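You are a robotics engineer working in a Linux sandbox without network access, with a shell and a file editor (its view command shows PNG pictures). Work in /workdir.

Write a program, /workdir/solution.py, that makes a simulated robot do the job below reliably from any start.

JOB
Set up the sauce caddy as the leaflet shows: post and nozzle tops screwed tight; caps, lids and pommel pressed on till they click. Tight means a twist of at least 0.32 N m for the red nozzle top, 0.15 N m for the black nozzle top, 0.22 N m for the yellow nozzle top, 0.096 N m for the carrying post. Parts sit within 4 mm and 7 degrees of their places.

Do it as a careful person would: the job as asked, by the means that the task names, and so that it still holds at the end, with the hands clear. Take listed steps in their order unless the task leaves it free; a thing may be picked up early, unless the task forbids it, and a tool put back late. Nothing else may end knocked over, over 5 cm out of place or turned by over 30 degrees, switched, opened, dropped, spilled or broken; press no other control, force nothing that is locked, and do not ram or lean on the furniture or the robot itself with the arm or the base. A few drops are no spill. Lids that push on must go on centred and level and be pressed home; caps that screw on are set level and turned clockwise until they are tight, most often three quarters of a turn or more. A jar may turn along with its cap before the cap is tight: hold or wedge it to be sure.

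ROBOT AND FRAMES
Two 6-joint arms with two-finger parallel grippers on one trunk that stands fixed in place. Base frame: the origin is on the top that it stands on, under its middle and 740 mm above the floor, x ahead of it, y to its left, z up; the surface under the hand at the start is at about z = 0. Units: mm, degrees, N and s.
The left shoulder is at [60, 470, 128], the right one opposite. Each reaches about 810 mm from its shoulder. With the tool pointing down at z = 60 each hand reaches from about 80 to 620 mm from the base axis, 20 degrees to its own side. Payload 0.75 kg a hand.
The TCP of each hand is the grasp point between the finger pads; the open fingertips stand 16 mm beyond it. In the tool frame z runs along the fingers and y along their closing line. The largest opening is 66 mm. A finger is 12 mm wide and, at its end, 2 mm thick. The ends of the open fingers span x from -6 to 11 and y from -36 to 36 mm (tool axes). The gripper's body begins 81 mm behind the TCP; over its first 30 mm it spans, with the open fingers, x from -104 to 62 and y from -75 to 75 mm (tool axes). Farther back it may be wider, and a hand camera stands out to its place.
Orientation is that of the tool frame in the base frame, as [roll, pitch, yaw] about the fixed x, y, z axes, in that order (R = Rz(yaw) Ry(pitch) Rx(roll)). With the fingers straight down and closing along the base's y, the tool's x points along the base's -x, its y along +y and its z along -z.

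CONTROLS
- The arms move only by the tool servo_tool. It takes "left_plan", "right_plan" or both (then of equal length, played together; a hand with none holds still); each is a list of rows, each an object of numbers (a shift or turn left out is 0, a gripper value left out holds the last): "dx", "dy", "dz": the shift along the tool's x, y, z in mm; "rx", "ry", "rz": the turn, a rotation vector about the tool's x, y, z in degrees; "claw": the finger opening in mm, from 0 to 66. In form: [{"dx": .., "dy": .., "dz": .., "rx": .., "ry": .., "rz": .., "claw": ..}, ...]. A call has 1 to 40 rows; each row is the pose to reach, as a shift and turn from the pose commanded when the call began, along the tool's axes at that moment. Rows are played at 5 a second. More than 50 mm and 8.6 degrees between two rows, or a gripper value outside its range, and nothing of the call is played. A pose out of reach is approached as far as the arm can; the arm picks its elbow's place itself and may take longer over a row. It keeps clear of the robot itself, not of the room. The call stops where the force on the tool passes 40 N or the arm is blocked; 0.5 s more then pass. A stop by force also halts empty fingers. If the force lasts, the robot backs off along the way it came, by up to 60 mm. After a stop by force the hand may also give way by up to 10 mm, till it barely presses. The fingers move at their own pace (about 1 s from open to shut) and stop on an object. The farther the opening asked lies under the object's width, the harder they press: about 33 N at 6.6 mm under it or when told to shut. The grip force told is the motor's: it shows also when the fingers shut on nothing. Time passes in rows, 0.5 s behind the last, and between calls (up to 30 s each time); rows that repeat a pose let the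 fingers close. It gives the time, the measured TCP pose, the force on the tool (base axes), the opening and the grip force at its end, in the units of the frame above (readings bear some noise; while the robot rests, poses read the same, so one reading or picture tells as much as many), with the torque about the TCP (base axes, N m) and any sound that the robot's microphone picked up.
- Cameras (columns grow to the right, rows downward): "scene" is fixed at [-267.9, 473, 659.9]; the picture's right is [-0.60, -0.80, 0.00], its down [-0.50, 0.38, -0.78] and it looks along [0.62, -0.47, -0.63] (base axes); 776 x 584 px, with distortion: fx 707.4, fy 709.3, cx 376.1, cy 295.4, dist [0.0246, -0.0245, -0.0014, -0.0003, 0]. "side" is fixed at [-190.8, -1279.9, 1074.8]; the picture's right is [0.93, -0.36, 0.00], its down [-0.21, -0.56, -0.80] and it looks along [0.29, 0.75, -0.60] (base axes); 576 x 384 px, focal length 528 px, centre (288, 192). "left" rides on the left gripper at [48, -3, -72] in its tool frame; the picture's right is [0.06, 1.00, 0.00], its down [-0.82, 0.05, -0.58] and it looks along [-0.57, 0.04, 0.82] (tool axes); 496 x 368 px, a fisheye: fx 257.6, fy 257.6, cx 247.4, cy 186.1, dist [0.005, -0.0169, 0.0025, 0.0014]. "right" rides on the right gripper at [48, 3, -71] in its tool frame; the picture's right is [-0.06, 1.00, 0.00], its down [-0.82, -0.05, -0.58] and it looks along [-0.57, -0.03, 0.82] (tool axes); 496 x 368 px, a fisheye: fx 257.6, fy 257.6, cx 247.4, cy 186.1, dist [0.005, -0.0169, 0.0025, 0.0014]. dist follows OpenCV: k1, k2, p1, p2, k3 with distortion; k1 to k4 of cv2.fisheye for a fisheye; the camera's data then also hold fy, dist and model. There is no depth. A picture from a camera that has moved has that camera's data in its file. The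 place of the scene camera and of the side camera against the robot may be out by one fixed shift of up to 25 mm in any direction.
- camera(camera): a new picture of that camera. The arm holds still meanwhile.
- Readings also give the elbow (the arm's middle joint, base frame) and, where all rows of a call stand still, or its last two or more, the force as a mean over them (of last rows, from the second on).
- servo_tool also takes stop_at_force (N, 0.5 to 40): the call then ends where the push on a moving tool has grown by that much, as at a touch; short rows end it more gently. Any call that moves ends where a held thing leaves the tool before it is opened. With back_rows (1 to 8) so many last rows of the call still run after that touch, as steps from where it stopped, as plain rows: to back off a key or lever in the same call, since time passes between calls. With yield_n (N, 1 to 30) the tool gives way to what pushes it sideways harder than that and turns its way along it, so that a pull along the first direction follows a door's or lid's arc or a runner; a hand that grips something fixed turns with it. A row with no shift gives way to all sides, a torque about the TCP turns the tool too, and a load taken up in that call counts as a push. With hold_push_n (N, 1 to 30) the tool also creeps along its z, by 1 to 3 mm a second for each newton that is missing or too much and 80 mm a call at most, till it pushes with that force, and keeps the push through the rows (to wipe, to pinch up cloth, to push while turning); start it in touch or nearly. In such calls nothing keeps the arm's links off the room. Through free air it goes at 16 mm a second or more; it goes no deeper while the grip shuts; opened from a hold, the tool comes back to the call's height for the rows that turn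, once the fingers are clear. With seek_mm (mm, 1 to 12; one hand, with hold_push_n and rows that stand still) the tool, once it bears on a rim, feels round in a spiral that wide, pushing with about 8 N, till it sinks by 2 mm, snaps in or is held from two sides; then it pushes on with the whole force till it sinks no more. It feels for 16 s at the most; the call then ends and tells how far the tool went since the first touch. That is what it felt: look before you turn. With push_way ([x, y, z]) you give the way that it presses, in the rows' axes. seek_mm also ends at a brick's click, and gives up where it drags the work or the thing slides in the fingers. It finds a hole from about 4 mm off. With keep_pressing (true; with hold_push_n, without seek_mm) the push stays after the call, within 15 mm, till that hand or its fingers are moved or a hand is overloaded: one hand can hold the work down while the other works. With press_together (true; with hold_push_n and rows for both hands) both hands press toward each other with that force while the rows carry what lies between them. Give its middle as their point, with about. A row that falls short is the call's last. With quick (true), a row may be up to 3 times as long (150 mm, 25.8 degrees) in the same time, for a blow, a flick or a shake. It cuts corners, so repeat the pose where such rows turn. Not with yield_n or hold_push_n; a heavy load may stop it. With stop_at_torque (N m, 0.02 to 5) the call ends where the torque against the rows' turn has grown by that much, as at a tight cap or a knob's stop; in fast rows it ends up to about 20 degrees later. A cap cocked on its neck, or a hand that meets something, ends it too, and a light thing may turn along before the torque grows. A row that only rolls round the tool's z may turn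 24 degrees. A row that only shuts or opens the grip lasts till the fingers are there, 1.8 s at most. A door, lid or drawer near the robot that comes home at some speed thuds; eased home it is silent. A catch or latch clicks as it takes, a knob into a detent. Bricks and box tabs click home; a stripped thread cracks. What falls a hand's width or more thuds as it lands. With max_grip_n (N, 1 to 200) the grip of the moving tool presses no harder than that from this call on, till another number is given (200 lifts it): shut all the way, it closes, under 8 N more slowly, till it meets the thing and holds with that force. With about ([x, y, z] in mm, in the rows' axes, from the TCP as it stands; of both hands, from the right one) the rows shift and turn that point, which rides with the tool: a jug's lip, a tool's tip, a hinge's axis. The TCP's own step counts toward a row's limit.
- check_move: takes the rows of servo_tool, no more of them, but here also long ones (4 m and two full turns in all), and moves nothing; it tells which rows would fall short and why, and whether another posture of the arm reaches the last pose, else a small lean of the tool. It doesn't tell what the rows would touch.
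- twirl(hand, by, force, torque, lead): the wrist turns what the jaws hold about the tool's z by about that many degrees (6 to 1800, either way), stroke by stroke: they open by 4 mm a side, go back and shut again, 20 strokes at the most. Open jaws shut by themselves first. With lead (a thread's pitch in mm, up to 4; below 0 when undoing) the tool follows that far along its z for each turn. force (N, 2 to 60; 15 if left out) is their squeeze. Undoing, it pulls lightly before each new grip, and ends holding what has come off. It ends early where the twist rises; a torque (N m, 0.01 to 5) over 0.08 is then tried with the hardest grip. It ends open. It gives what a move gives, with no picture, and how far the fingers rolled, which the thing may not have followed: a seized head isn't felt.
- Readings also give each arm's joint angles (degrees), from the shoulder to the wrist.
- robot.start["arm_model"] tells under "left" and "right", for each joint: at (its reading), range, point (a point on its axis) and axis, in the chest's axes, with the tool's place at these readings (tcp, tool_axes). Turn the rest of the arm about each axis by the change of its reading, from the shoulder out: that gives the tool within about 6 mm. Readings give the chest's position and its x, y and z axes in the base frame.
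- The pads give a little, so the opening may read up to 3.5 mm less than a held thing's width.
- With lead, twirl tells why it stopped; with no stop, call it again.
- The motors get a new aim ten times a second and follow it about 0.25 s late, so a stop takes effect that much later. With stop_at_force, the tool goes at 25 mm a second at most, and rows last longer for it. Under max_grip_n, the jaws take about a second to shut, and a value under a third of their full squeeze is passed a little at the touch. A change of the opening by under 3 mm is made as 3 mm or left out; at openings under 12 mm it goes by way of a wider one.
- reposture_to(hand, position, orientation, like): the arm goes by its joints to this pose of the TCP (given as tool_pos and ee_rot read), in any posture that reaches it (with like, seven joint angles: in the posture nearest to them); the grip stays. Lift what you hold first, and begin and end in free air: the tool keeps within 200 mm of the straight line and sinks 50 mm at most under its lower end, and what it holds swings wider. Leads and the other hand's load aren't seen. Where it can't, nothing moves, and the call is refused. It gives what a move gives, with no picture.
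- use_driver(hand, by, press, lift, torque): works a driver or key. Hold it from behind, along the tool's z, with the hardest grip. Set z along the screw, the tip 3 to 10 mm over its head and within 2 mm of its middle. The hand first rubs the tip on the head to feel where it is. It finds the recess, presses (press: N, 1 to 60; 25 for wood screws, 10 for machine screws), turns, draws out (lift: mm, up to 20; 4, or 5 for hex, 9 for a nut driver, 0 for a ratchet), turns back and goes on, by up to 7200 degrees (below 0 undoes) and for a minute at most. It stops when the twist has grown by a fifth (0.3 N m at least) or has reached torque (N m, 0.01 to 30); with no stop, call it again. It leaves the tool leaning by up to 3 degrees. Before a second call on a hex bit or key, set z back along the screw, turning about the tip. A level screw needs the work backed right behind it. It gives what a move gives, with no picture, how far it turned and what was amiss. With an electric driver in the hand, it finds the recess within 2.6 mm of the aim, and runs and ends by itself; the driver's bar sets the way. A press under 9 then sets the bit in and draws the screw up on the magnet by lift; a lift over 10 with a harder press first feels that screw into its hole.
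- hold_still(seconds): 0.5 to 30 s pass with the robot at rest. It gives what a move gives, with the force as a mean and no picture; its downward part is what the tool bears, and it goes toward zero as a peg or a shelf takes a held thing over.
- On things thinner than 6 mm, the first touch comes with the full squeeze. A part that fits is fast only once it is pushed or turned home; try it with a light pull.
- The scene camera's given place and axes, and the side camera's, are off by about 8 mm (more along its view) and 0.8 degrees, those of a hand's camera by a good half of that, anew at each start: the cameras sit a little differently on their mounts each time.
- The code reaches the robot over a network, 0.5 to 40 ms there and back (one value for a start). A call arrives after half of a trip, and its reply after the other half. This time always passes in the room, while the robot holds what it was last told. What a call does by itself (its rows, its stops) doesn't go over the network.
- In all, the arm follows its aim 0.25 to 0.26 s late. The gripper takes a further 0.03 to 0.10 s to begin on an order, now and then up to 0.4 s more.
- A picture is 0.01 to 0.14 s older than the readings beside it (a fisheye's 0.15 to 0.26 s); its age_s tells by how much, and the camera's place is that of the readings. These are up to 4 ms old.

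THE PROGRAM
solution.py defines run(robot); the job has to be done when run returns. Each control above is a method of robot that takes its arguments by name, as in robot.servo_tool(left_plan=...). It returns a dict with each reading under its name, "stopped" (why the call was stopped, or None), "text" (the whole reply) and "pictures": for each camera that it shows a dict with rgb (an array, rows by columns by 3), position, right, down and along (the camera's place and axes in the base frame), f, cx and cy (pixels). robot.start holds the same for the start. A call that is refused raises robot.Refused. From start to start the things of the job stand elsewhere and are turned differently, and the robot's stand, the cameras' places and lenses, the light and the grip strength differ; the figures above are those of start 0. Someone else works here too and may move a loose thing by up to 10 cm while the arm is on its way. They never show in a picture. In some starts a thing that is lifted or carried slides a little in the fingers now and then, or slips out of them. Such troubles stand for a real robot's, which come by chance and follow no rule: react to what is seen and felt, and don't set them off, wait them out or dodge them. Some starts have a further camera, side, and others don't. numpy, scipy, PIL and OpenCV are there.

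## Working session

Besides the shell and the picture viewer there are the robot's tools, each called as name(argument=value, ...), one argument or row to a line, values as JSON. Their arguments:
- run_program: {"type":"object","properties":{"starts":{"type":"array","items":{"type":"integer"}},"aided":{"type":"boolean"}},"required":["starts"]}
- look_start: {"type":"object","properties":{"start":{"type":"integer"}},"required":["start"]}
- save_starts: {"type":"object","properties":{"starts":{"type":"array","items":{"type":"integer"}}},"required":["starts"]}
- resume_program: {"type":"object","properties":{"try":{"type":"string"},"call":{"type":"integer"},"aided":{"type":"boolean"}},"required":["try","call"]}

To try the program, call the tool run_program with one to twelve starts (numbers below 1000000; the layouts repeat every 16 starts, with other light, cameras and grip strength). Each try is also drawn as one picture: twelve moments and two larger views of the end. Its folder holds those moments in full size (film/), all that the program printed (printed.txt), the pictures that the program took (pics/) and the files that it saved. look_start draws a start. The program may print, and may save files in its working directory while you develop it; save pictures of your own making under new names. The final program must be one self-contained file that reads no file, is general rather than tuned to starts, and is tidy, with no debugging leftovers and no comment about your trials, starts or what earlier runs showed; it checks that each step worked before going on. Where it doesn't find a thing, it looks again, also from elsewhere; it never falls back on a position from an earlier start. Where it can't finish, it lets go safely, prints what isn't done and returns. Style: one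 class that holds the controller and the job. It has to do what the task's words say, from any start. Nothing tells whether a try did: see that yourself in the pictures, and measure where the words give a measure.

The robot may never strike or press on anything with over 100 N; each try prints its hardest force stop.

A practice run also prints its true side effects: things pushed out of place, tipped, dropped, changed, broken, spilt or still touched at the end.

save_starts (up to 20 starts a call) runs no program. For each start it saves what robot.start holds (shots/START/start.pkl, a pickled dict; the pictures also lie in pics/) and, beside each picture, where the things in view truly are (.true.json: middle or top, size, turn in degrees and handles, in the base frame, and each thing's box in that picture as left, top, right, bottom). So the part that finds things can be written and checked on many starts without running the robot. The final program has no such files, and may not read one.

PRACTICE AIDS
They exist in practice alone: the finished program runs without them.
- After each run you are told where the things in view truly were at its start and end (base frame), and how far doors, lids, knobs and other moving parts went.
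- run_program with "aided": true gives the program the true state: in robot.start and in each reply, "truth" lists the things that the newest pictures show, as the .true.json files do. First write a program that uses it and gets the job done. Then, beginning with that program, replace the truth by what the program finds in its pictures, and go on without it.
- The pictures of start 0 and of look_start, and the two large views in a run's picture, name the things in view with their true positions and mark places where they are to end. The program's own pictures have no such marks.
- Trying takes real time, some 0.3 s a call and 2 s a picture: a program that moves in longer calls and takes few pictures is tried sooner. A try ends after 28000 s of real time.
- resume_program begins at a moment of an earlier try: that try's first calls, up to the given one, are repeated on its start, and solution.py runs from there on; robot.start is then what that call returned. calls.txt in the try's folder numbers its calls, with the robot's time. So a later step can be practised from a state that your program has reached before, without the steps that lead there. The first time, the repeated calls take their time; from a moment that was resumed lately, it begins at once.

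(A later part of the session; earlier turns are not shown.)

View /workdir/tmp/a.png

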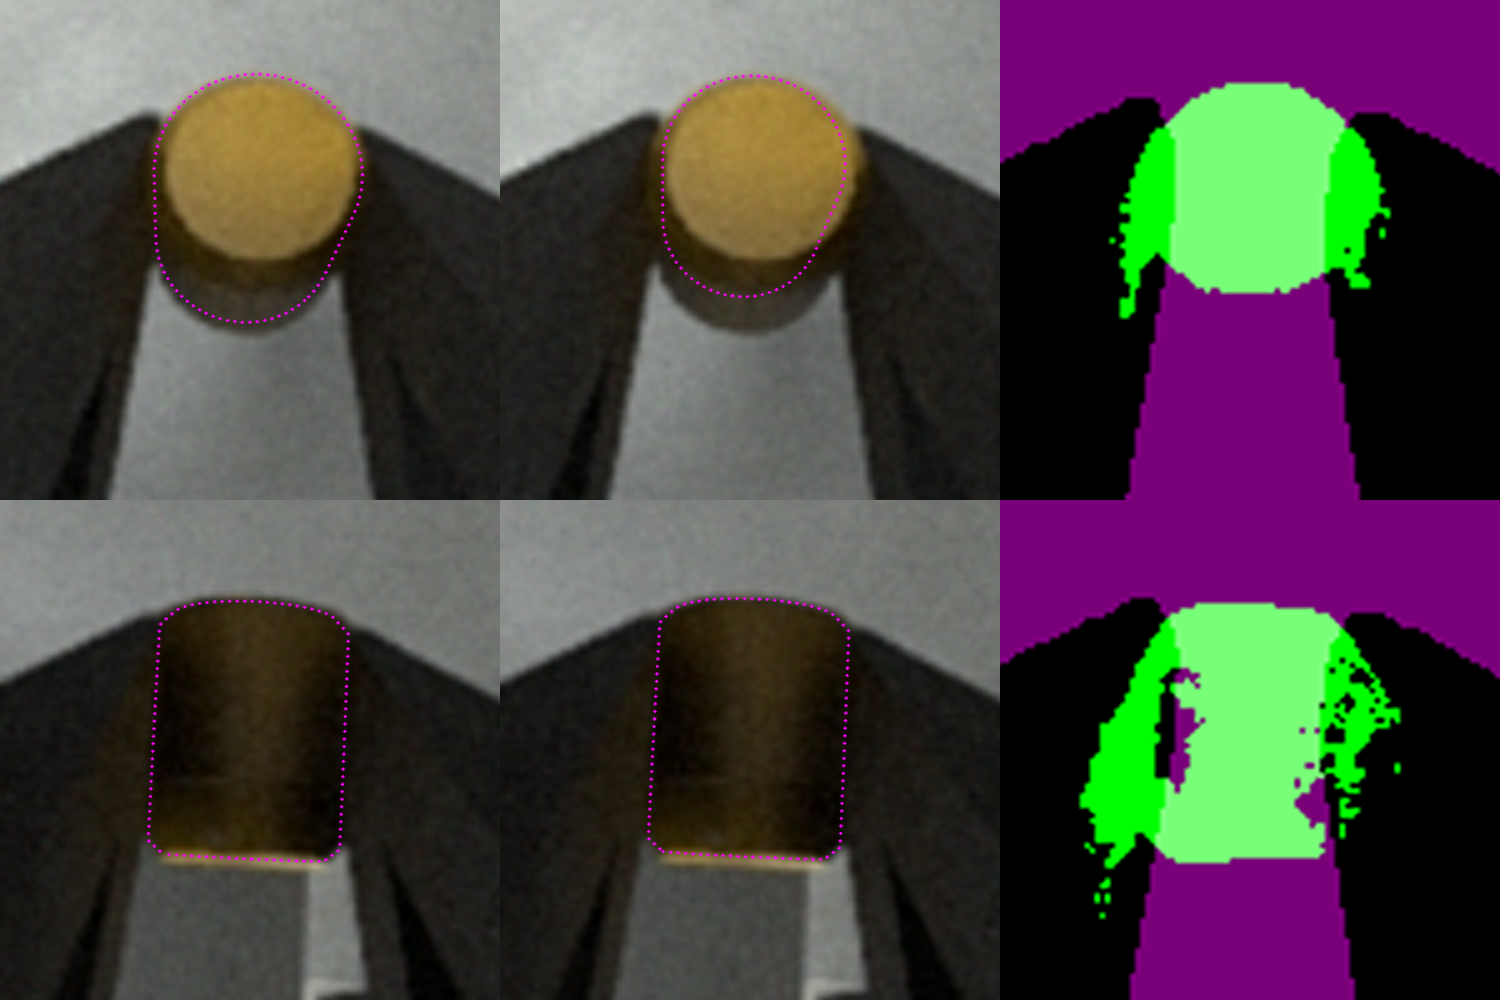

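```bash
cd /workdir; ls; wc -l src/*.py
```

```text
dev
pics
runs
shots
solution.py
src
start0
tmp
   148 src/a_geo.py
   416 src/b_vision.py
   254 src/c_sense.py
   344 src/d_move.py
   456 src/e_job.py
   415 src/f_steps.py
  2033 total
```

```bash
cd /workdir; cat src/a_geo.py src/b_vision.py
```

```text
"""Sets up the sauce caddy: post, bottles, nozzle tops, tip caps, pots, lids, spoons, pommel.

Lengths are in mm and angles in degrees. Places are given in the caddy's frame: its origin lies
on the table under the stud, and its axes are those of the base.
"""
import contextlib
import itertools
from types import SimpleNamespace

import cv2
import numpy as np
from scipy.sparse.csgraph import dijkstra
from scipy.spatial.transform import Rotation

SIDE = {'left': 1, 'right': -1}
OTHER = {'left': 'right', 'right': 'left'}
EX, EY, EZ = np.eye(3)
DOWN = np.diag([-1.0, 1.0, -1.0])
JOINT_LOW = np.array([-120, -95, 17, -150, 12, -170])
JOINT_HIGH = np.array([120, 66, 165, 150, 121, 170])
LINKS = np.array([0 * EZ, 0 * EZ, (59.55, 0, 300), 300 * EZ, 0 * EZ, 0 * EZ, 200 * EZ])
OPEN = 66.0


# ---------------------------------------------------------------- poses and arms

def unit(v):
    return v / (np.linalg.norm(v, axis=-1, keepdims=True) + 1e-12)


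def turn(vector):
    """Rotation matrices of rotation vectors."""
    v = np.radians(np.asarray(vector, float))
    angle = np.linalg.norm(v, axis=-1)[..., None, None] / np.pi
    skew = np.cross(np.eye(3), v[..., None, :])
    return np.eye(3) + np.sinc(angle) * skew + np.sinc(angle / 2) ** 2 / 2 * skew @ skew


def about(axis, angle):
    return turn(np.asarray(angle, float)[..., None] * axis)


def turn_vector(rotation):
    return Rotation.from_matrix(rotation).as_rotvec(degrees=True)


def swing(a, b):
    """The least rotation that takes direction a to direction b."""
    normal = np.cross(a, b)
    size = np.linalg.norm(normal)
    return about(normal / size if size > 1e-9 else EX, np.degrees(np.arctan2(size, a @ b)))


def pose(place=(0, 0, 0), rotation=np.eye(3)):
    shape = np.broadcast_shapes(np.shape(place)[:-1], np.shape(rotation)[:-2])
    out = np.zeros(shape + (4, 4))
    out[..., :3, :3], out[..., :3, 3], out[..., 3, 3] = rotation, place, 1
    return out


def inverse(frame):
    back = np.swapaxes(frame[..., :3, :3], -1, -2)
    return pose(-(back @ frame[..., :3, 3:])[..., 0], back)


def carry(frame, points):
    return points @ np.swapaxes(frame[..., :3, :3], -1, -2) + frame[..., None, :3, 3]


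def nudged(frame, twist):
    """The frame shifted, and turned about its own origin, along the outer axes."""
    return pose(frame[..., :3, 3] + twist[..., :3], turn(twist[..., 3:]) @ frame[..., :3, :3])


def twist_between(a, b):
    rotation = b[..., :3, :3] @ np.swapaxes(a[..., :3, :3], -1, -2)
    angles = turn_vector(rotation.reshape(-1, 3, 3)).reshape(rotation.shape[:-1])
    return np.concatenate([b[..., :3, 3] - a[..., :3, 3], angles], -1)


def raised(frame, height):
    return pose(np.asarray(height, float)[..., None] * EZ) @ frame


def facing(yaw, lean=0.0):
    """A tool that points down, leans by lean toward yaw, and whose camera looks toward yaw."""
    return about(EZ, yaw) @ about(EY, -np.asarray(lean, float)) @ DOWN


def level_grid(radius, step):
    count = int(radius / step)
    return step * np.mgrid[-count:count + 1, -count:count + 1, 0:1].reshape(3, -1).T


def level_distance(a, b):
    return np.linalg.norm((a - b)[..., :2], axis=-1)


def shoulder(hand):
    return np.array([60.0, 470.0 * SIDE[hand], 128.0])


def arm_points(hand, q):
    """Elbow, wrist and tool axes at the joint angles q."""
    s = -SIDE[hand]
    upper = about(EZ, s * q[..., 0]) @ about(EY, q[..., 1])
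    fore = upper @ about(EY, q[..., 2])
    elbow = shoulder(hand) + upper @ LINKS[2]
    tool = fore @ about(EZ, s * q[..., 3]) @ about(EY, q[..., 4]) @ about(EZ, s * q[..., 5])
    return elbow, elbow + 300 * fore[..., 2], tool


def forward(hand, q):
    _, wrist, tool = arm_points(hand, q)
    return pose(wrist + 200 * tool[..., 2], tool)


def flawed(hand, q, flaws):
    """The tool's pose on an arm whose seven links are each shifted and tilted a little."""
    s, flaws = -SIDE[hand], flaws.reshape(flaws.shape[:-1] + (7, 6))
    links = pose(LINKS + flaws[..., :3], turn(flaws[..., 3:]))
    joints = pose(rotation=turn(q[..., None] * np.array([s * EZ, EY, EY, s * EZ, EY, s * EZ])))
    frame = pose(shoulder(hand)) @ links[..., 0, :, :]
    for k in range(6):
        frame = frame @ joints[..., k, :, :] @ links[..., k + 1, :, :]
    return frame


def backward(hand, frame):
    """Joint angles for tool poses, elbow up; the elbow is straight where the arm is too short."""
    s, upper, kink = -SIDE[hand], np.hypot(59.55, 300), np.degrees(np.arctan2(59.55, 300))
    x, y, z = np.moveaxis(frame[..., :3, 3] - 200 * frame[..., :3, 2] - shoulder(hand), -1, 0)
    cosine = (x * x + y * y + z * z - upper ** 2 - 300 ** 2) / (600 * upper)
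    bend = np.arccos(np.clip(cosine, -1, 1))
    waist = np.degrees(np.arctan2(y, x))
    lift = np.degrees(np.arctan2(np.hypot(x, y), z)
                      - np.arctan2(300 * np.sin(bend), upper + 300 * np.cos(bend)))
    bend = np.degrees(bend)
    w = np.swapaxes(about(EZ, waist) @ about(EY, lift + bend), -1, -2) @ frame[..., :3, :3]
    wrist = np.degrees([s * np.arctan2(w[..., 1, 2], w[..., 0, 2]),
                        np.arccos(np.clip(w[..., 2, 2], -1, 1)),
                        s * np.arctan2(w[..., 2, 1], -w[..., 2, 0])])
    return np.stack([s * waist, lift - kink, bend + kink, *wrist], -1)


def joint_room(q):
    """How far the tightest joint is from its limit; negative for a pose out of reach."""
    return np.minimum(q - JOINT_LOW, JOINT_HIGH - q).min(-1)
from a_geo import *
# ---------------------------------------------------------------- shapes

CIRCLE = about(EZ, np.arange(0, 360, 9.0))[..., 0]


def lathe(*profile):
    """Corners of a convex body of revolution, from (radius, height) pairs."""
    return np.vstack([radius * CIRCLE + height * EZ for radius, height in profile])


def block(low, high):
    return np.array(np.meshgrid(*zip(low, high)), float).reshape(3, -1).T


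BALL = lathe((0.5, -0.9), (1, -0.35), (1, 0.35), (0.5, 0.9))[::3]
TRAY = block((-99.8, -385.0, 2.6), (189.9, 394.7, 11.6))
PLATE = block((-84.7, -146.6, 14), (84.7, 156.7, 14))
TRAY_FLOOR, PLATE_TOP = 9.0, 15.0

# Each kind of part: its convex pieces as (radius, height) profiles.
PROFILES = {
    'post': [[(9, 0), (9, 158)], [(4.7, 158), (4.7, 170), (3.7, 171)]],
    'bottle': [[(22, 0), (23.8, 1.5), (23.8, 90), (16.3, 98.6)], [(15.8, 98), (15.8, 114)]],
    'nozzle': [[(19.6, 0), (19.9, 14.7), (18.2, 16)], [(7.9, 15.3), (3.8, 27.8)],
               [(3.8, 27.8), (3.8, 40.6), (2.4, 44)]],
    'cap': [[(6, 0), (7, 1), (7, 16.8), (5.9, 17.7)]],
    'pot': [[(24.6, 0), (24.9, 44)]],
    'lid': [[(28.2, 0), (28.5, 10.6), (26.7, 12)]],
    'spoon': [[(3.7, 0), (3.7, 70)], [(2, 67.5), (7.4, 71.5), (11, 80), (11, 88), (7.4, 96.5), (2, 101)]],
    'pommel': [[(12.8, 0), (12.8, 14)], [(13, 14), (18.7, 18.3), (18.9, 27.7), (13.3, 32.8)]]}
BODIES = {kind: [lathe(*piece) for piece in pieces] for kind, pieces in PROFILES.items()}
BODIES['spoon'][1][:, 0] = BODIES['spoon'][1][:, 0] / 3 - 1.5
HEIGHT = {kind: pieces[-1][-1][1] for kind, pieces in PROFILES.items()}
RADIUS = {kind: max(r for piece in pieces for r, _ in piece) for kind, pieces in PROFILES.items()}

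# Each colour: the mix of red, green and blue that shows its edges; hue, saturation, value.
COLOURS = {
    'red': ((1, -1.1, 0), (-20, 15), (0.38, 1), (25, 999)),
    'orange': ((1, -1.1, 0), (13, 32), (0.45, 1), (40, 999)),
    'brown': ((1, -1.25, 0), (18, 36), (0.36, 0.75), (40, 175)),
    'yellow': ((0.39, 0.39, -1), (33, 54), (0.45, 1), (25, 999)),
    'green': ((-0.94, 1, 0), (72, 170), (0.22, 1), (15, 999)),
    'blue': ((-1, 0, 1), (195, 245), (0.12, 1), (20, 190)),
    'black': ((-1 / 6, -1 / 6, -1 / 6), (-60, 300), (0, 0.5), (0, 92)),
    'grey': ((0.2, 0.2, 0.4), (-60, 300), (0, 0.3), (60, 999))}
TRAY_COLOUR = np.array([210.0, 198.0, 160.0])


def skin(kind, step, stride):
    """Points all over a part."""
    return np.vstack([lathe(*np.linspace(a, b, 2 + int(b[1] - a[1]) // step))[::stride]
                      for piece in PROFILES[kind] for a, b in zip(piece, piece[1:])])


def floor_at(points):
    """Height of the table, tray or plate under points."""
    height, x, y = 0.0, points[..., 0], points[..., 1]
    for (low, *_, high), top in ((TRAY, TRAY_FLOOR), (PLATE, PLATE_TOP)):
        height = np.where((x > low[0]) & (x < high[0]) & (y > low[1]) & (y < high[1]), top, height)
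    return height


def middle(part, frame=None):
    return carry(part.frame if frame is None else frame, HEIGHT[part.kind] / 2 * EZ[None])[0]


def bodies(part, frame=None):
    return [carry(part.frame if frame is None else frame, b) for b in BODIES[part.kind]]


def upright(axis):
    """The axes of a part whose z is axis and whose y is level."""
    heading = np.degrees(np.arctan2(axis[1], axis[0]))
    return about(EZ, heading) @ about(EY, np.degrees(np.arccos(np.clip(axis[2], -1, 1))))


def resting(kind, spots, axis):
    """Poses of a part that rests on the floor, its middle over spots and its axis as given."""
    rotation = upright(axis)
    corners = (np.vstack(BODIES[kind]) - HEIGHT[kind] / 2 * EZ) @ rotation.T
    height = floor_at(spots) - corners[:, 2].min()
    return pose(spots * [1, 1, 0] + height[..., None] * EZ - HEIGHT[kind] / 2 * axis, rotation)


# Outline of the +y finger as its camera sees it, with the jaws shut: start, end, samples.
FINGER_EDGES = [((15.29, 17.61, -20), (8.44, 2.56, 14.2), 16),
                ((3.38, 0.0, 15.74), (0.07, 0.0, 15.64), 6),
                ((-2.54, 0.22, 12.97), (-25.58, 6.67, -50), 24)]
FINGER_BODY = [np.array([(8, 1.5, 17), (5, 0, 16), (-1.6, 0, 16), (-30, 7.5, -62), (-30, 30, -62),
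                         (20, 28, -44), (20, 5, -44)], float),
               block((-30, 7.5, -75), (30, 32, -44))]


# ---------------------------------------------------------------- pictures

def project(view, points):
    """Pixels of points in a fisheye view."""
    c = (points - view.camera[:3, 3]) @ view.camera[:3, :3]
    radius = np.hypot(c[..., 0], c[..., 1]) + 1e-9
    angle = np.arctan2(radius, c[..., 2])
    bent = angle * np.polyval(view.lens, np.minimum(angle, 1.4) ** 2)
    return view.centre + view.focus * c[..., :2] * (bent / radius)[..., None]


def sample(image, pixels, smooth=False):
    """Values of an image at pixels; zero outside of it."""
    flat = pixels.reshape(-1, 2).astype(np.float32)
    grid = np.resize(flat, (len(flat) // 1000 + 1, 1000, 2))
    values = cv2.remap(image, grid, None, cv2.INTER_LINEAR if smooth else cv2.INTER_NEAREST)
    return values.ravel()[:len(flat)].reshape(pixels.shape[:-1])


def outline(view, corners, step=3.0):
    """Points on the outline of a convex body, about step pixels apart, and their tangents."""
    rays = unit(corners - view.camera[:3, 3])
    below = (rays[:, 2] < -0.02).all()
    frame = swing(EZ, unit(np.array([1e-3, 0, -1])) if below else unit(rays.mean(0)))
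    local = rays @ frame
    if local[:, 2].min() < 0.015:
        return np.zeros((0, 3)), np.zeros((0, 3))
    flat = (1000 * local[:, :2] / local[:, 2:]).astype(np.float32)
    first = cv2.convexHull(flat, returnPoints=False)[:, 0]
    second = np.roll(first, -1)
    lengths = np.linalg.norm(rays[first] - rays[second], axis=1) * view.focus[0]
    ends = np.cumsum(lengths)
    along = np.arange(step / 2, ends[-1], step)
    side = np.searchsorted(ends, along)
    a, b = corners[first[side]], corners[second[side]]
    share = 1 - (ends[side] - along) / lengths[side]
    near, far = (np.linalg.norm(end - view.camera[:3, 3], axis=1) for end in (a, b))
    share = share * near / (share * near + (1 - share) * far)
    return a + (b - a) * share[:, None], unit(b - a)


def silhouette(view, bodies, grow=0):
    """Mask of the pixels that convex bodies cover."""
    mask = np.zeros(view.rgb.shape[:2], np.uint8)
    for corners in bodies:
        points = outline(view, corners, 2.0)[0]
        points = points[unit(points - view.camera[:3, 3]) @ view.camera[:3, 2] > -0.3]
        if len(points) > 2:
            cv2.fillPoly(mask, [np.round(16 * project(view, points)).astype(np.int32)], 1, shift=4)
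    return cv2.dilate(mask, np.ones((2 * grow + 1,) * 2, np.uint8))


def find_edges(view, points, tangents, image, usable, reach, contrast, either=False):
    """Looks across an outline for the place where the image falls off, or either falls or rises.

    Gives the points whose edge was found, how far outside it lies in pixels, and by how many
    pixels a shift of the point would move it outward.
    """
    if not len(points):
        return np.zeros((0, 3)), np.zeros(0), np.zeros((0, 3))
    pixels = project(view, points)
    slopes = np.stack([project(view, points + 0.05 * e) - pixels for e in np.eye(3)], -1) / 0.05
    normals = unit((slopes @ tangents[..., None])[..., 0])[:, ::-1] * [1, -1]
    steps = np.arange(-reach - 2, reach + 2.01, 0.5)
    across = pixels[:, None] + steps[:, None] * normals[:, None]
    kernel = np.array([[1, 1, 1, 0.6, 0, -0.6, -1, -1, -1]]) / 3.6
    fall = cv2.filter2D(sample(image, across, True), -1, kernel)[:, 4:-4]
    seen = sample(usable, across) > 0
    fall, steps = (abs(fall) if either else fall) * (seen[:, :-8] & seen[:, 8:]), steps[4:-4]
    peak = np.zeros_like(fall, bool)
    peak[:, 1:-1] = (fall[:, 1:-1] >= fall[:, :-2]) & (fall[:, 1:-1] >= fall[:, 2:])
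    best = np.argmax(peak * fall * np.exp(-0.35 * (steps / reach) ** 2), 1).clip(1, len(steps) - 2)
    rows = np.arange(len(best))
    a, b, c = (fall[rows, best + k] for k in (-1, 0, 1))
    offsets = steps[best] + 0.25 * np.clip((a - c) / (a - 2 * b + c - 1e-9), -2, 2)
    found = peak[rows, best] & (b > contrast) & (a > 0) & (c > 0)
    return points[found], offsets[found], (normals[:, None] @ slopes)[found, 0]


def edge_equations(edges, pivot, spread):
    """Robust normal equations for the twist about pivot that lays outlines on their edges."""
    points, offsets, slopes = (np.concatenate(column) for column in zip(*edges))
    jacobian = np.hstack([slopes, np.radians(np.cross(points - pivot, slopes))])
    trust = 1 / (1 + (offsets / spread) ** 2) ** 2
    weighted = jacobian.T * trust / spread ** 2
    return weighted @ jacobian, weighted @ offsets, int((abs(offsets) < 1).sum())


def channel(view, mix):
    return cv2.GaussianBlur(view.rgb.astype(np.float32) @ np.float32(mix), (0, 0), 0.5)


YELLOWNESS, DARKNESS = np.array([0.5, 0.5, -1]), np.array([-1, -1, -1]) / 6


def finger_outline(gap):
    points, tangents = [], []
    for side in (1, -1):
        for start, end, count in FINGER_EDGES:
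            points.append((np.linspace(start, end, count) + gap / 2 * EY) * [1, side, 1])
            tangents.append(np.tile(unit(np.subtract(start, end)) * [side, 1, side], (count, 1)))
    return np.vstack(points), np.vstack(tangents)


def finger_bodies(gap):
    return [(corners + gap / 2 * EY) * [1, side, 1] for corners in FINGER_BODY for side in (1, -1)]


def fit_mount(view, mount):
    """The camera's pose in the tool frame, from the outline of the fingers."""
    view = SimpleNamespace(**{**vars(view), 'camera': mount})
    dark, usable = channel(view, DARKNESS), np.ones(view.rgb.shape[:2], np.uint8)
    points, tangents = finger_outline(view.gap)
    along = unit(project(view, points + tangents) - project(view, points))
    outward = 4 * along[:, ::-1] * [1, -1]
    shifts = np.mgrid[-20:20.1:1.5, -20:20.1:1.5, -15:15.1:3].reshape(3, -1).T @ mount[:3, :3].T
    pixels = project(view, points - shifts[:, None])
    fall = sample(dark, pixels - outward) - sample(dark, pixels + outward)
    view.camera = pose(shifts[np.clip(fall, -10, 25).sum(1).argmax()]) @ mount
    prior = np.diag(1 / np.array([8, 8, 8, 0.4, 0.4, 0.4]) ** 2)
    for reach in (10, 8, 6, 4, 3, 3):
        edges = [find_edges(view, points, tangents, dark, usable, reach, 10)]
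        weight, pull, _ = edge_equations(edges, view.camera[:3, 3], reach / 4)
        pull = -pull + prior @ twist_between(view.camera, mount)
        view.camera = nudged(view.camera, np.linalg.solve(weight + prior, pull))
    return view.camera


def search_tray(view):
    """The level shift of the camera that lays the tray's pattern best on the picture."""
    cell, reach = 5.0, 36
    x, y = np.meshgrid(np.arange(-330, 420, cell), np.arange(-630, 630, cell), indexing='ij')
    pixels = project(view, np.stack([x, y, np.full_like(x, TRAY_FLOOR)], -1))
    tint = channel(view, YELLOWNESS) / (channel(view, -2 * DARKNESS) + 30)
    seen = sample(view.free, pixels) > 0
    tint = sample(tint, pixels)
    tint = np.clip(tint, *np.percentile(tint[seen], [15, 92]))
    tint = (tint - tint[seen].mean()) * seen
    inside = [(x > b[0, 0]) & (x < b[-1, 0]) & (y > b[0, 1]) & (y < b[-1, 1]) for b in (TRAY, PLATE)]
    pattern = np.float32(inside[0] & ~inside[1])[reach:-reach, reach:-reach]
    match = cv2.matchTemplate(np.float32(tint), pattern, cv2.TM_CCORR)
    return -cell * np.append(np.array(np.unravel_index(match.argmax(), match.shape)) - reach, 0)


def search_plate(view, usable, plate):
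    """The plate's pose after the level shift that lays its outline best on the picture.

    Only edges that the camera stands over count; gives None where it shows too little of them.
    """
    points, tangents = outline(view, carry(plate, PLATE), 4.0)
    outward, rays = np.cross(tangents, EZ), view.camera[:3, 3] - points
    outward *= np.sign(np.sum(outward * (points - plate[:3, 3]), axis=1))[:, None]
    plain = np.maximum(np.sum(rays * outward, axis=1) / 0.2, np.hypot(*rays[:, :2].T) / 1.3) < rays[:, 2]
    if not plain.any():
        return None
    points, outward = points[plain], outward[plain]
    yellow, shifts = channel(view, YELLOWNESS), level_grid(24, 1.5)
    inside, outside = (project(view, points + (shifts @ outward.T + k)[..., None] * outward) for k in (-2, 2))
    rise = np.clip((sample(yellow, outside, True) - sample(yellow, inside, True)) / 14, -1, 1)
    votes = (rise ** 3 * sample(usable, inside) * sample(usable, outside)).sum(1)
    best = (votes - np.sum(4 * (abs(shifts) > 0) + 0.4 * abs(shifts), axis=1)).argmax()
    return pose(shifts[best]) @ plate if votes[best] >= 8 else None


def fit_camera(view, usable, plate, spread, reaches):
    """Moves the view's camera, and the caddy's plate, till tray and plate lie on their edges.

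    spread tells how far the camera may shift and turn, and the plate slide and turn. Gives the
    plate's pose, the information that the edges hold on the camera, and how many of them agree.
    """
    yellow, starts = channel(view, YELLOWNESS), (view.camera, plate)
    prior, level = np.diag(1 / np.square(spread)), np.eye(6)[:, [0, 1, 5]]
    for reach in reaches:
        eye, sliding = view.camera[:3, 3], level.copy()
        sliding[:3, 2] = np.radians(np.cross(EZ, eye - plate[:3, 3]))
        weight, pull, agree = np.zeros((9, 9)), np.zeros(9), 0
        for body, sign, share in ((TRAY, 1, 0), (carry(plate, PLATE), -1, 1)):
            edges = find_edges(view, *outline(view, body, 4.0), sign * yellow, usable, reach, 7)
            own_weight, own_pull, count = edge_equations([edges], eye, reach / 4)
            effect = np.hstack([-np.eye(6), share * sliding])
            weight += effect.T @ own_weight @ effect
            pull, agree = pull + effect.T @ own_pull, agree + count
        back = np.append(twist_between(view.camera, starts[0]), twist_between(plate, starts[1]) @ level)
        step = np.linalg.solve(weight + prior, pull + prior @ back)
        view.camera, plate = nudged(view.camera, step[:6]), nudged(plate, level @ step[6:])
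    return plate, weight[:6, :6], agree


def colour_mask(view, colour):
    if colour not in view.masks:
        smooth = cv2.GaussianBlur(view.rgb, (0, 0), 0.7) * np.float32(view.gain)
        view.hsv = cv2.cvtColor(smooth, cv2.COLOR_RGB2HSV)
        view.hsv[..., 0] = (view.hsv[..., 0] + 60) % 360 - 60
        low, high = np.array(COLOURS[colour][1:]).T
        view.masks[colour] = np.uint8(((view.hsv >= low) & (view.hsv <= high)).all(-1))
    return view.masks[colour]


def shaded(view, pieces, usable):
    """A copy of the view in which black means dark for the light that falls around these bodies."""
    black, shape = colour_mask(view, 'black'), silhouette(view, pieces)
    light, wide = view.hsv[..., 2], cv2.dilate(shape, np.ones((25, 25), np.uint8))
    inside, around = light[(wide & usable & black) > 0], light[((wide - shape) & usable) > 0]
    if len(inside) > 20 and len(around) > 20:
        black = black & (light < 0.45 * np.percentile(inside, 20) + 0.55 * np.median(around))
    return SimpleNamespace(**{**vars(view), 'masks': {'black': black}})


def agreement(part, frame, views, usables):
    """How well a part at this pose explains the patch of its colour: 1 at best."""
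    hits, counts, size = np.zeros(2), np.zeros(2), 0
    for view, usable in zip(views, usables):
        shape, colour = silhouette(view, bodies(part, frame)), colour_mask(view, part.colour)
        inner = cv2.erode(shape, np.ones((3, 3), np.uint8))
        near, far = (cv2.dilate(shape, np.ones((k, k), np.uint8)) for k in (3, 9))
        for k, zone in enumerate((inner & usable, (far - near) & usable)):
            hits[k] += np.count_nonzero(zone & colour)
            counts[k] += np.count_nonzero(zone)
        size += np.count_nonzero(inner)
    inside, around = hits / (counts + 5)
    return (inside - around) * min(1.0, 4 * counts[0] / (size + 1))


def outer_outline(view, pieces, step):
    """The outline of several convex pieces together."""
    outlines = []
    for k, piece in enumerate(pieces):
        points, tangents = outline(view, piece, step)
        outer = sample(silhouette(view, pieces[:k] + pieces[k + 1:]), project(view, points)) == 0
        outlines.append((points[outer], tangents[outer]))
    return [np.vstack(column) for column in zip(*outlines)]


def best_trial(part, trials, views, usables, doubts=0.0):
    """Of poses that lie close together, the one whose outline best encloses the part's colour."""
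    central = np.linalg.norm(trials - trials.mean(0), axis=(1, 2)).argmin()
    frame, scores = trials[central], np.zeros(len(trials)) - doubts
    for view, usable in zip(views, usables):
        points, tangents = outer_outline(view, bodies(part, frame), 3.0)
        if len(points) > 8:
            chosen = np.linspace(0, len(points) - 1, min(len(points), 70)).astype(int)
            points, rays = points[chosen], points[chosen] - view.camera[:3, 3]
            pixel = np.linalg.norm(rays, axis=1)[:, None] / view.focus[0]
            outward = unit(np.cross(tangents[chosen], rays)) * np.maximum(0.9, 1.2 * pixel)
            vote = np.float32(usable) * (np.float32(colour_mask(view, part.colour)) * 2 - 1)
            for out in (-2.5, -1, 1, 2.5):
                probes = carry(trials @ inverse(frame), points + out * outward)
                scores -= np.sign(out) * sample(vote, project(view, probes)).mean(1) / 4
    return scores.max(), trials[scores.argmax()]


def fit_part(part, frame, views, usables, spread, axes=np.eye(3), reaches=(6, 4, 3, 3), pivot=None):
    """The pose near frame that lays the part's outline on its edges, and the share that agrees.

    spread tells how far it may shift along and turn about the given axes.
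    """
    both = np.kron(np.eye(2), axes)
    prior = both @ np.diag(1 / np.square(spread)) @ both.T
    images = [channel(view, COLOURS[part.colour][0] * view.gain) for view in views]
    offset = pose(EZ * HEIGHT[part.kind] / 2 if pivot is None else pivot)
    start = centre = frame @ offset
    for reach in reaches:
        pieces, edges, seen = bodies(part, centre @ inverse(offset)), [], 0
        for view, image, usable in zip(views, images, usables):
            points, tangents = outer_outline(view, pieces, 2.5)
            edges.append(find_edges(view, points, tangents, image, usable, reach, 7,
                                    part.colour == 'grey'))
            seen += np.count_nonzero(sample(cv2.erode(usable, np.ones((5, 5))), project(view, points)))
        weight, pull, agree = edge_equations(edges, centre[:3, 3], reach / 4)
        pull = pull + prior @ twist_between(centre, start)
        centre = nudged(centre, np.linalg.solve(weight + prior, pull))
    return centre @ inverse(offset), agree / (seen + 5)


def near_end(frame, view, usable):
    """Of a cap's end that faces the camera: its outward direction, how squarely it is seen, and
    how light its middle is beside its brim."""
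    eye, centre = view.camera[:3, 3], carry(frame, HEIGHT['cap'] / 2 * EZ[None])[0]
    outward = frame[:3, 2] * np.sign(frame[:3, 2] @ (eye - centre))
    end = centre + HEIGHT['cap'] / 2 * outward
    light = view.rgb.max(-1) + np.float32(2)
    rings = (level_grid(1, 1)[:, None] + radius * CIRCLE for radius in (1.8, 5.2))
    inner, brim = (sample(light, project(view, end + ring @ frame[:3, :3].T), True) for ring in rings)
    hidden = sample(usable, project(view, end + 5.2 * CIRCLE @ frame[:3, :3].T)).min() == 0
    squareness = 0 if hidden else outward @ unit(eye - end)
    return outward, squareness, min(inner.mean(1) / (np.percentile(brim, 35, axis=1) + 0.1))


def collar_match(view, frames):
    """For poses of the post, how well both edges of the light collar at its foot show."""
    toward = unit((inverse(frames[0]) @ view.camera)[:3, 3] * [1, 1, 0])
    arc, light = RADIUS['post'] * about(EZ, np.arange(-40, 41, 10.0)) @ toward, channel(view, np.ones(3) / 3)
    beyond, low, high, shaft = (sample(light, project(view, carry(frames, arc + z * EZ)), True).mean(1)
                                for z in (-4, 4, 16, 24))
    upper, lower = high - shaft, abs(beyond - low)
    return upper / (abs(upper) + 10) + 0.6 * lower / (lower + 10)


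def likely_poses(part, views, usables, spots, axes, count=4):
    """The resting poses, over spots, at which most of the part lies on its colour."""
    hull = skin(part.kind, 30, 11)
    hull = hull[np.hypot(hull[:, 0], hull[:, 1]) > 0.6 * RADIUS[part.kind]]
    hull = (hull - hull.mean(0)) * 0.88 + hull.mean(0)
    votes = [np.float32(usable) * (np.float32(colour_mask(view, part.colour)) * 2 - 1)
             for view, usable in zip(views, usables)]
    scores, frames = [], []
    for axis in axes:
        trials = resting(part.kind, spots, axis)
        cores = carry(trials, hull.mean(0)[None])[:, 0]
        trials = trials[sum(sample(vote, project(view, cores))
                            for view, vote in zip(views, votes)) > 0]
        points = carry(trials, hull)
        scores.append(sum(sample(vote, project(view, points)).mean(-1)
                          for view, vote in zip(views, votes)))
        frames.append(trials)
    scores, frames, best = np.concatenate(scores), np.concatenate(frames), []
    centres = carry(frames, hull.mean(0)[None])[:, 0]
    while len(best) < count and len(scores) and scores.max() > 0:
        top = scores.argmax()
        best.append(frames[top])
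        scores[np.linalg.norm(centres - centres[top], axis=1) < 1.5 * RADIUS[part.kind] + 5] = 0
    return best
```

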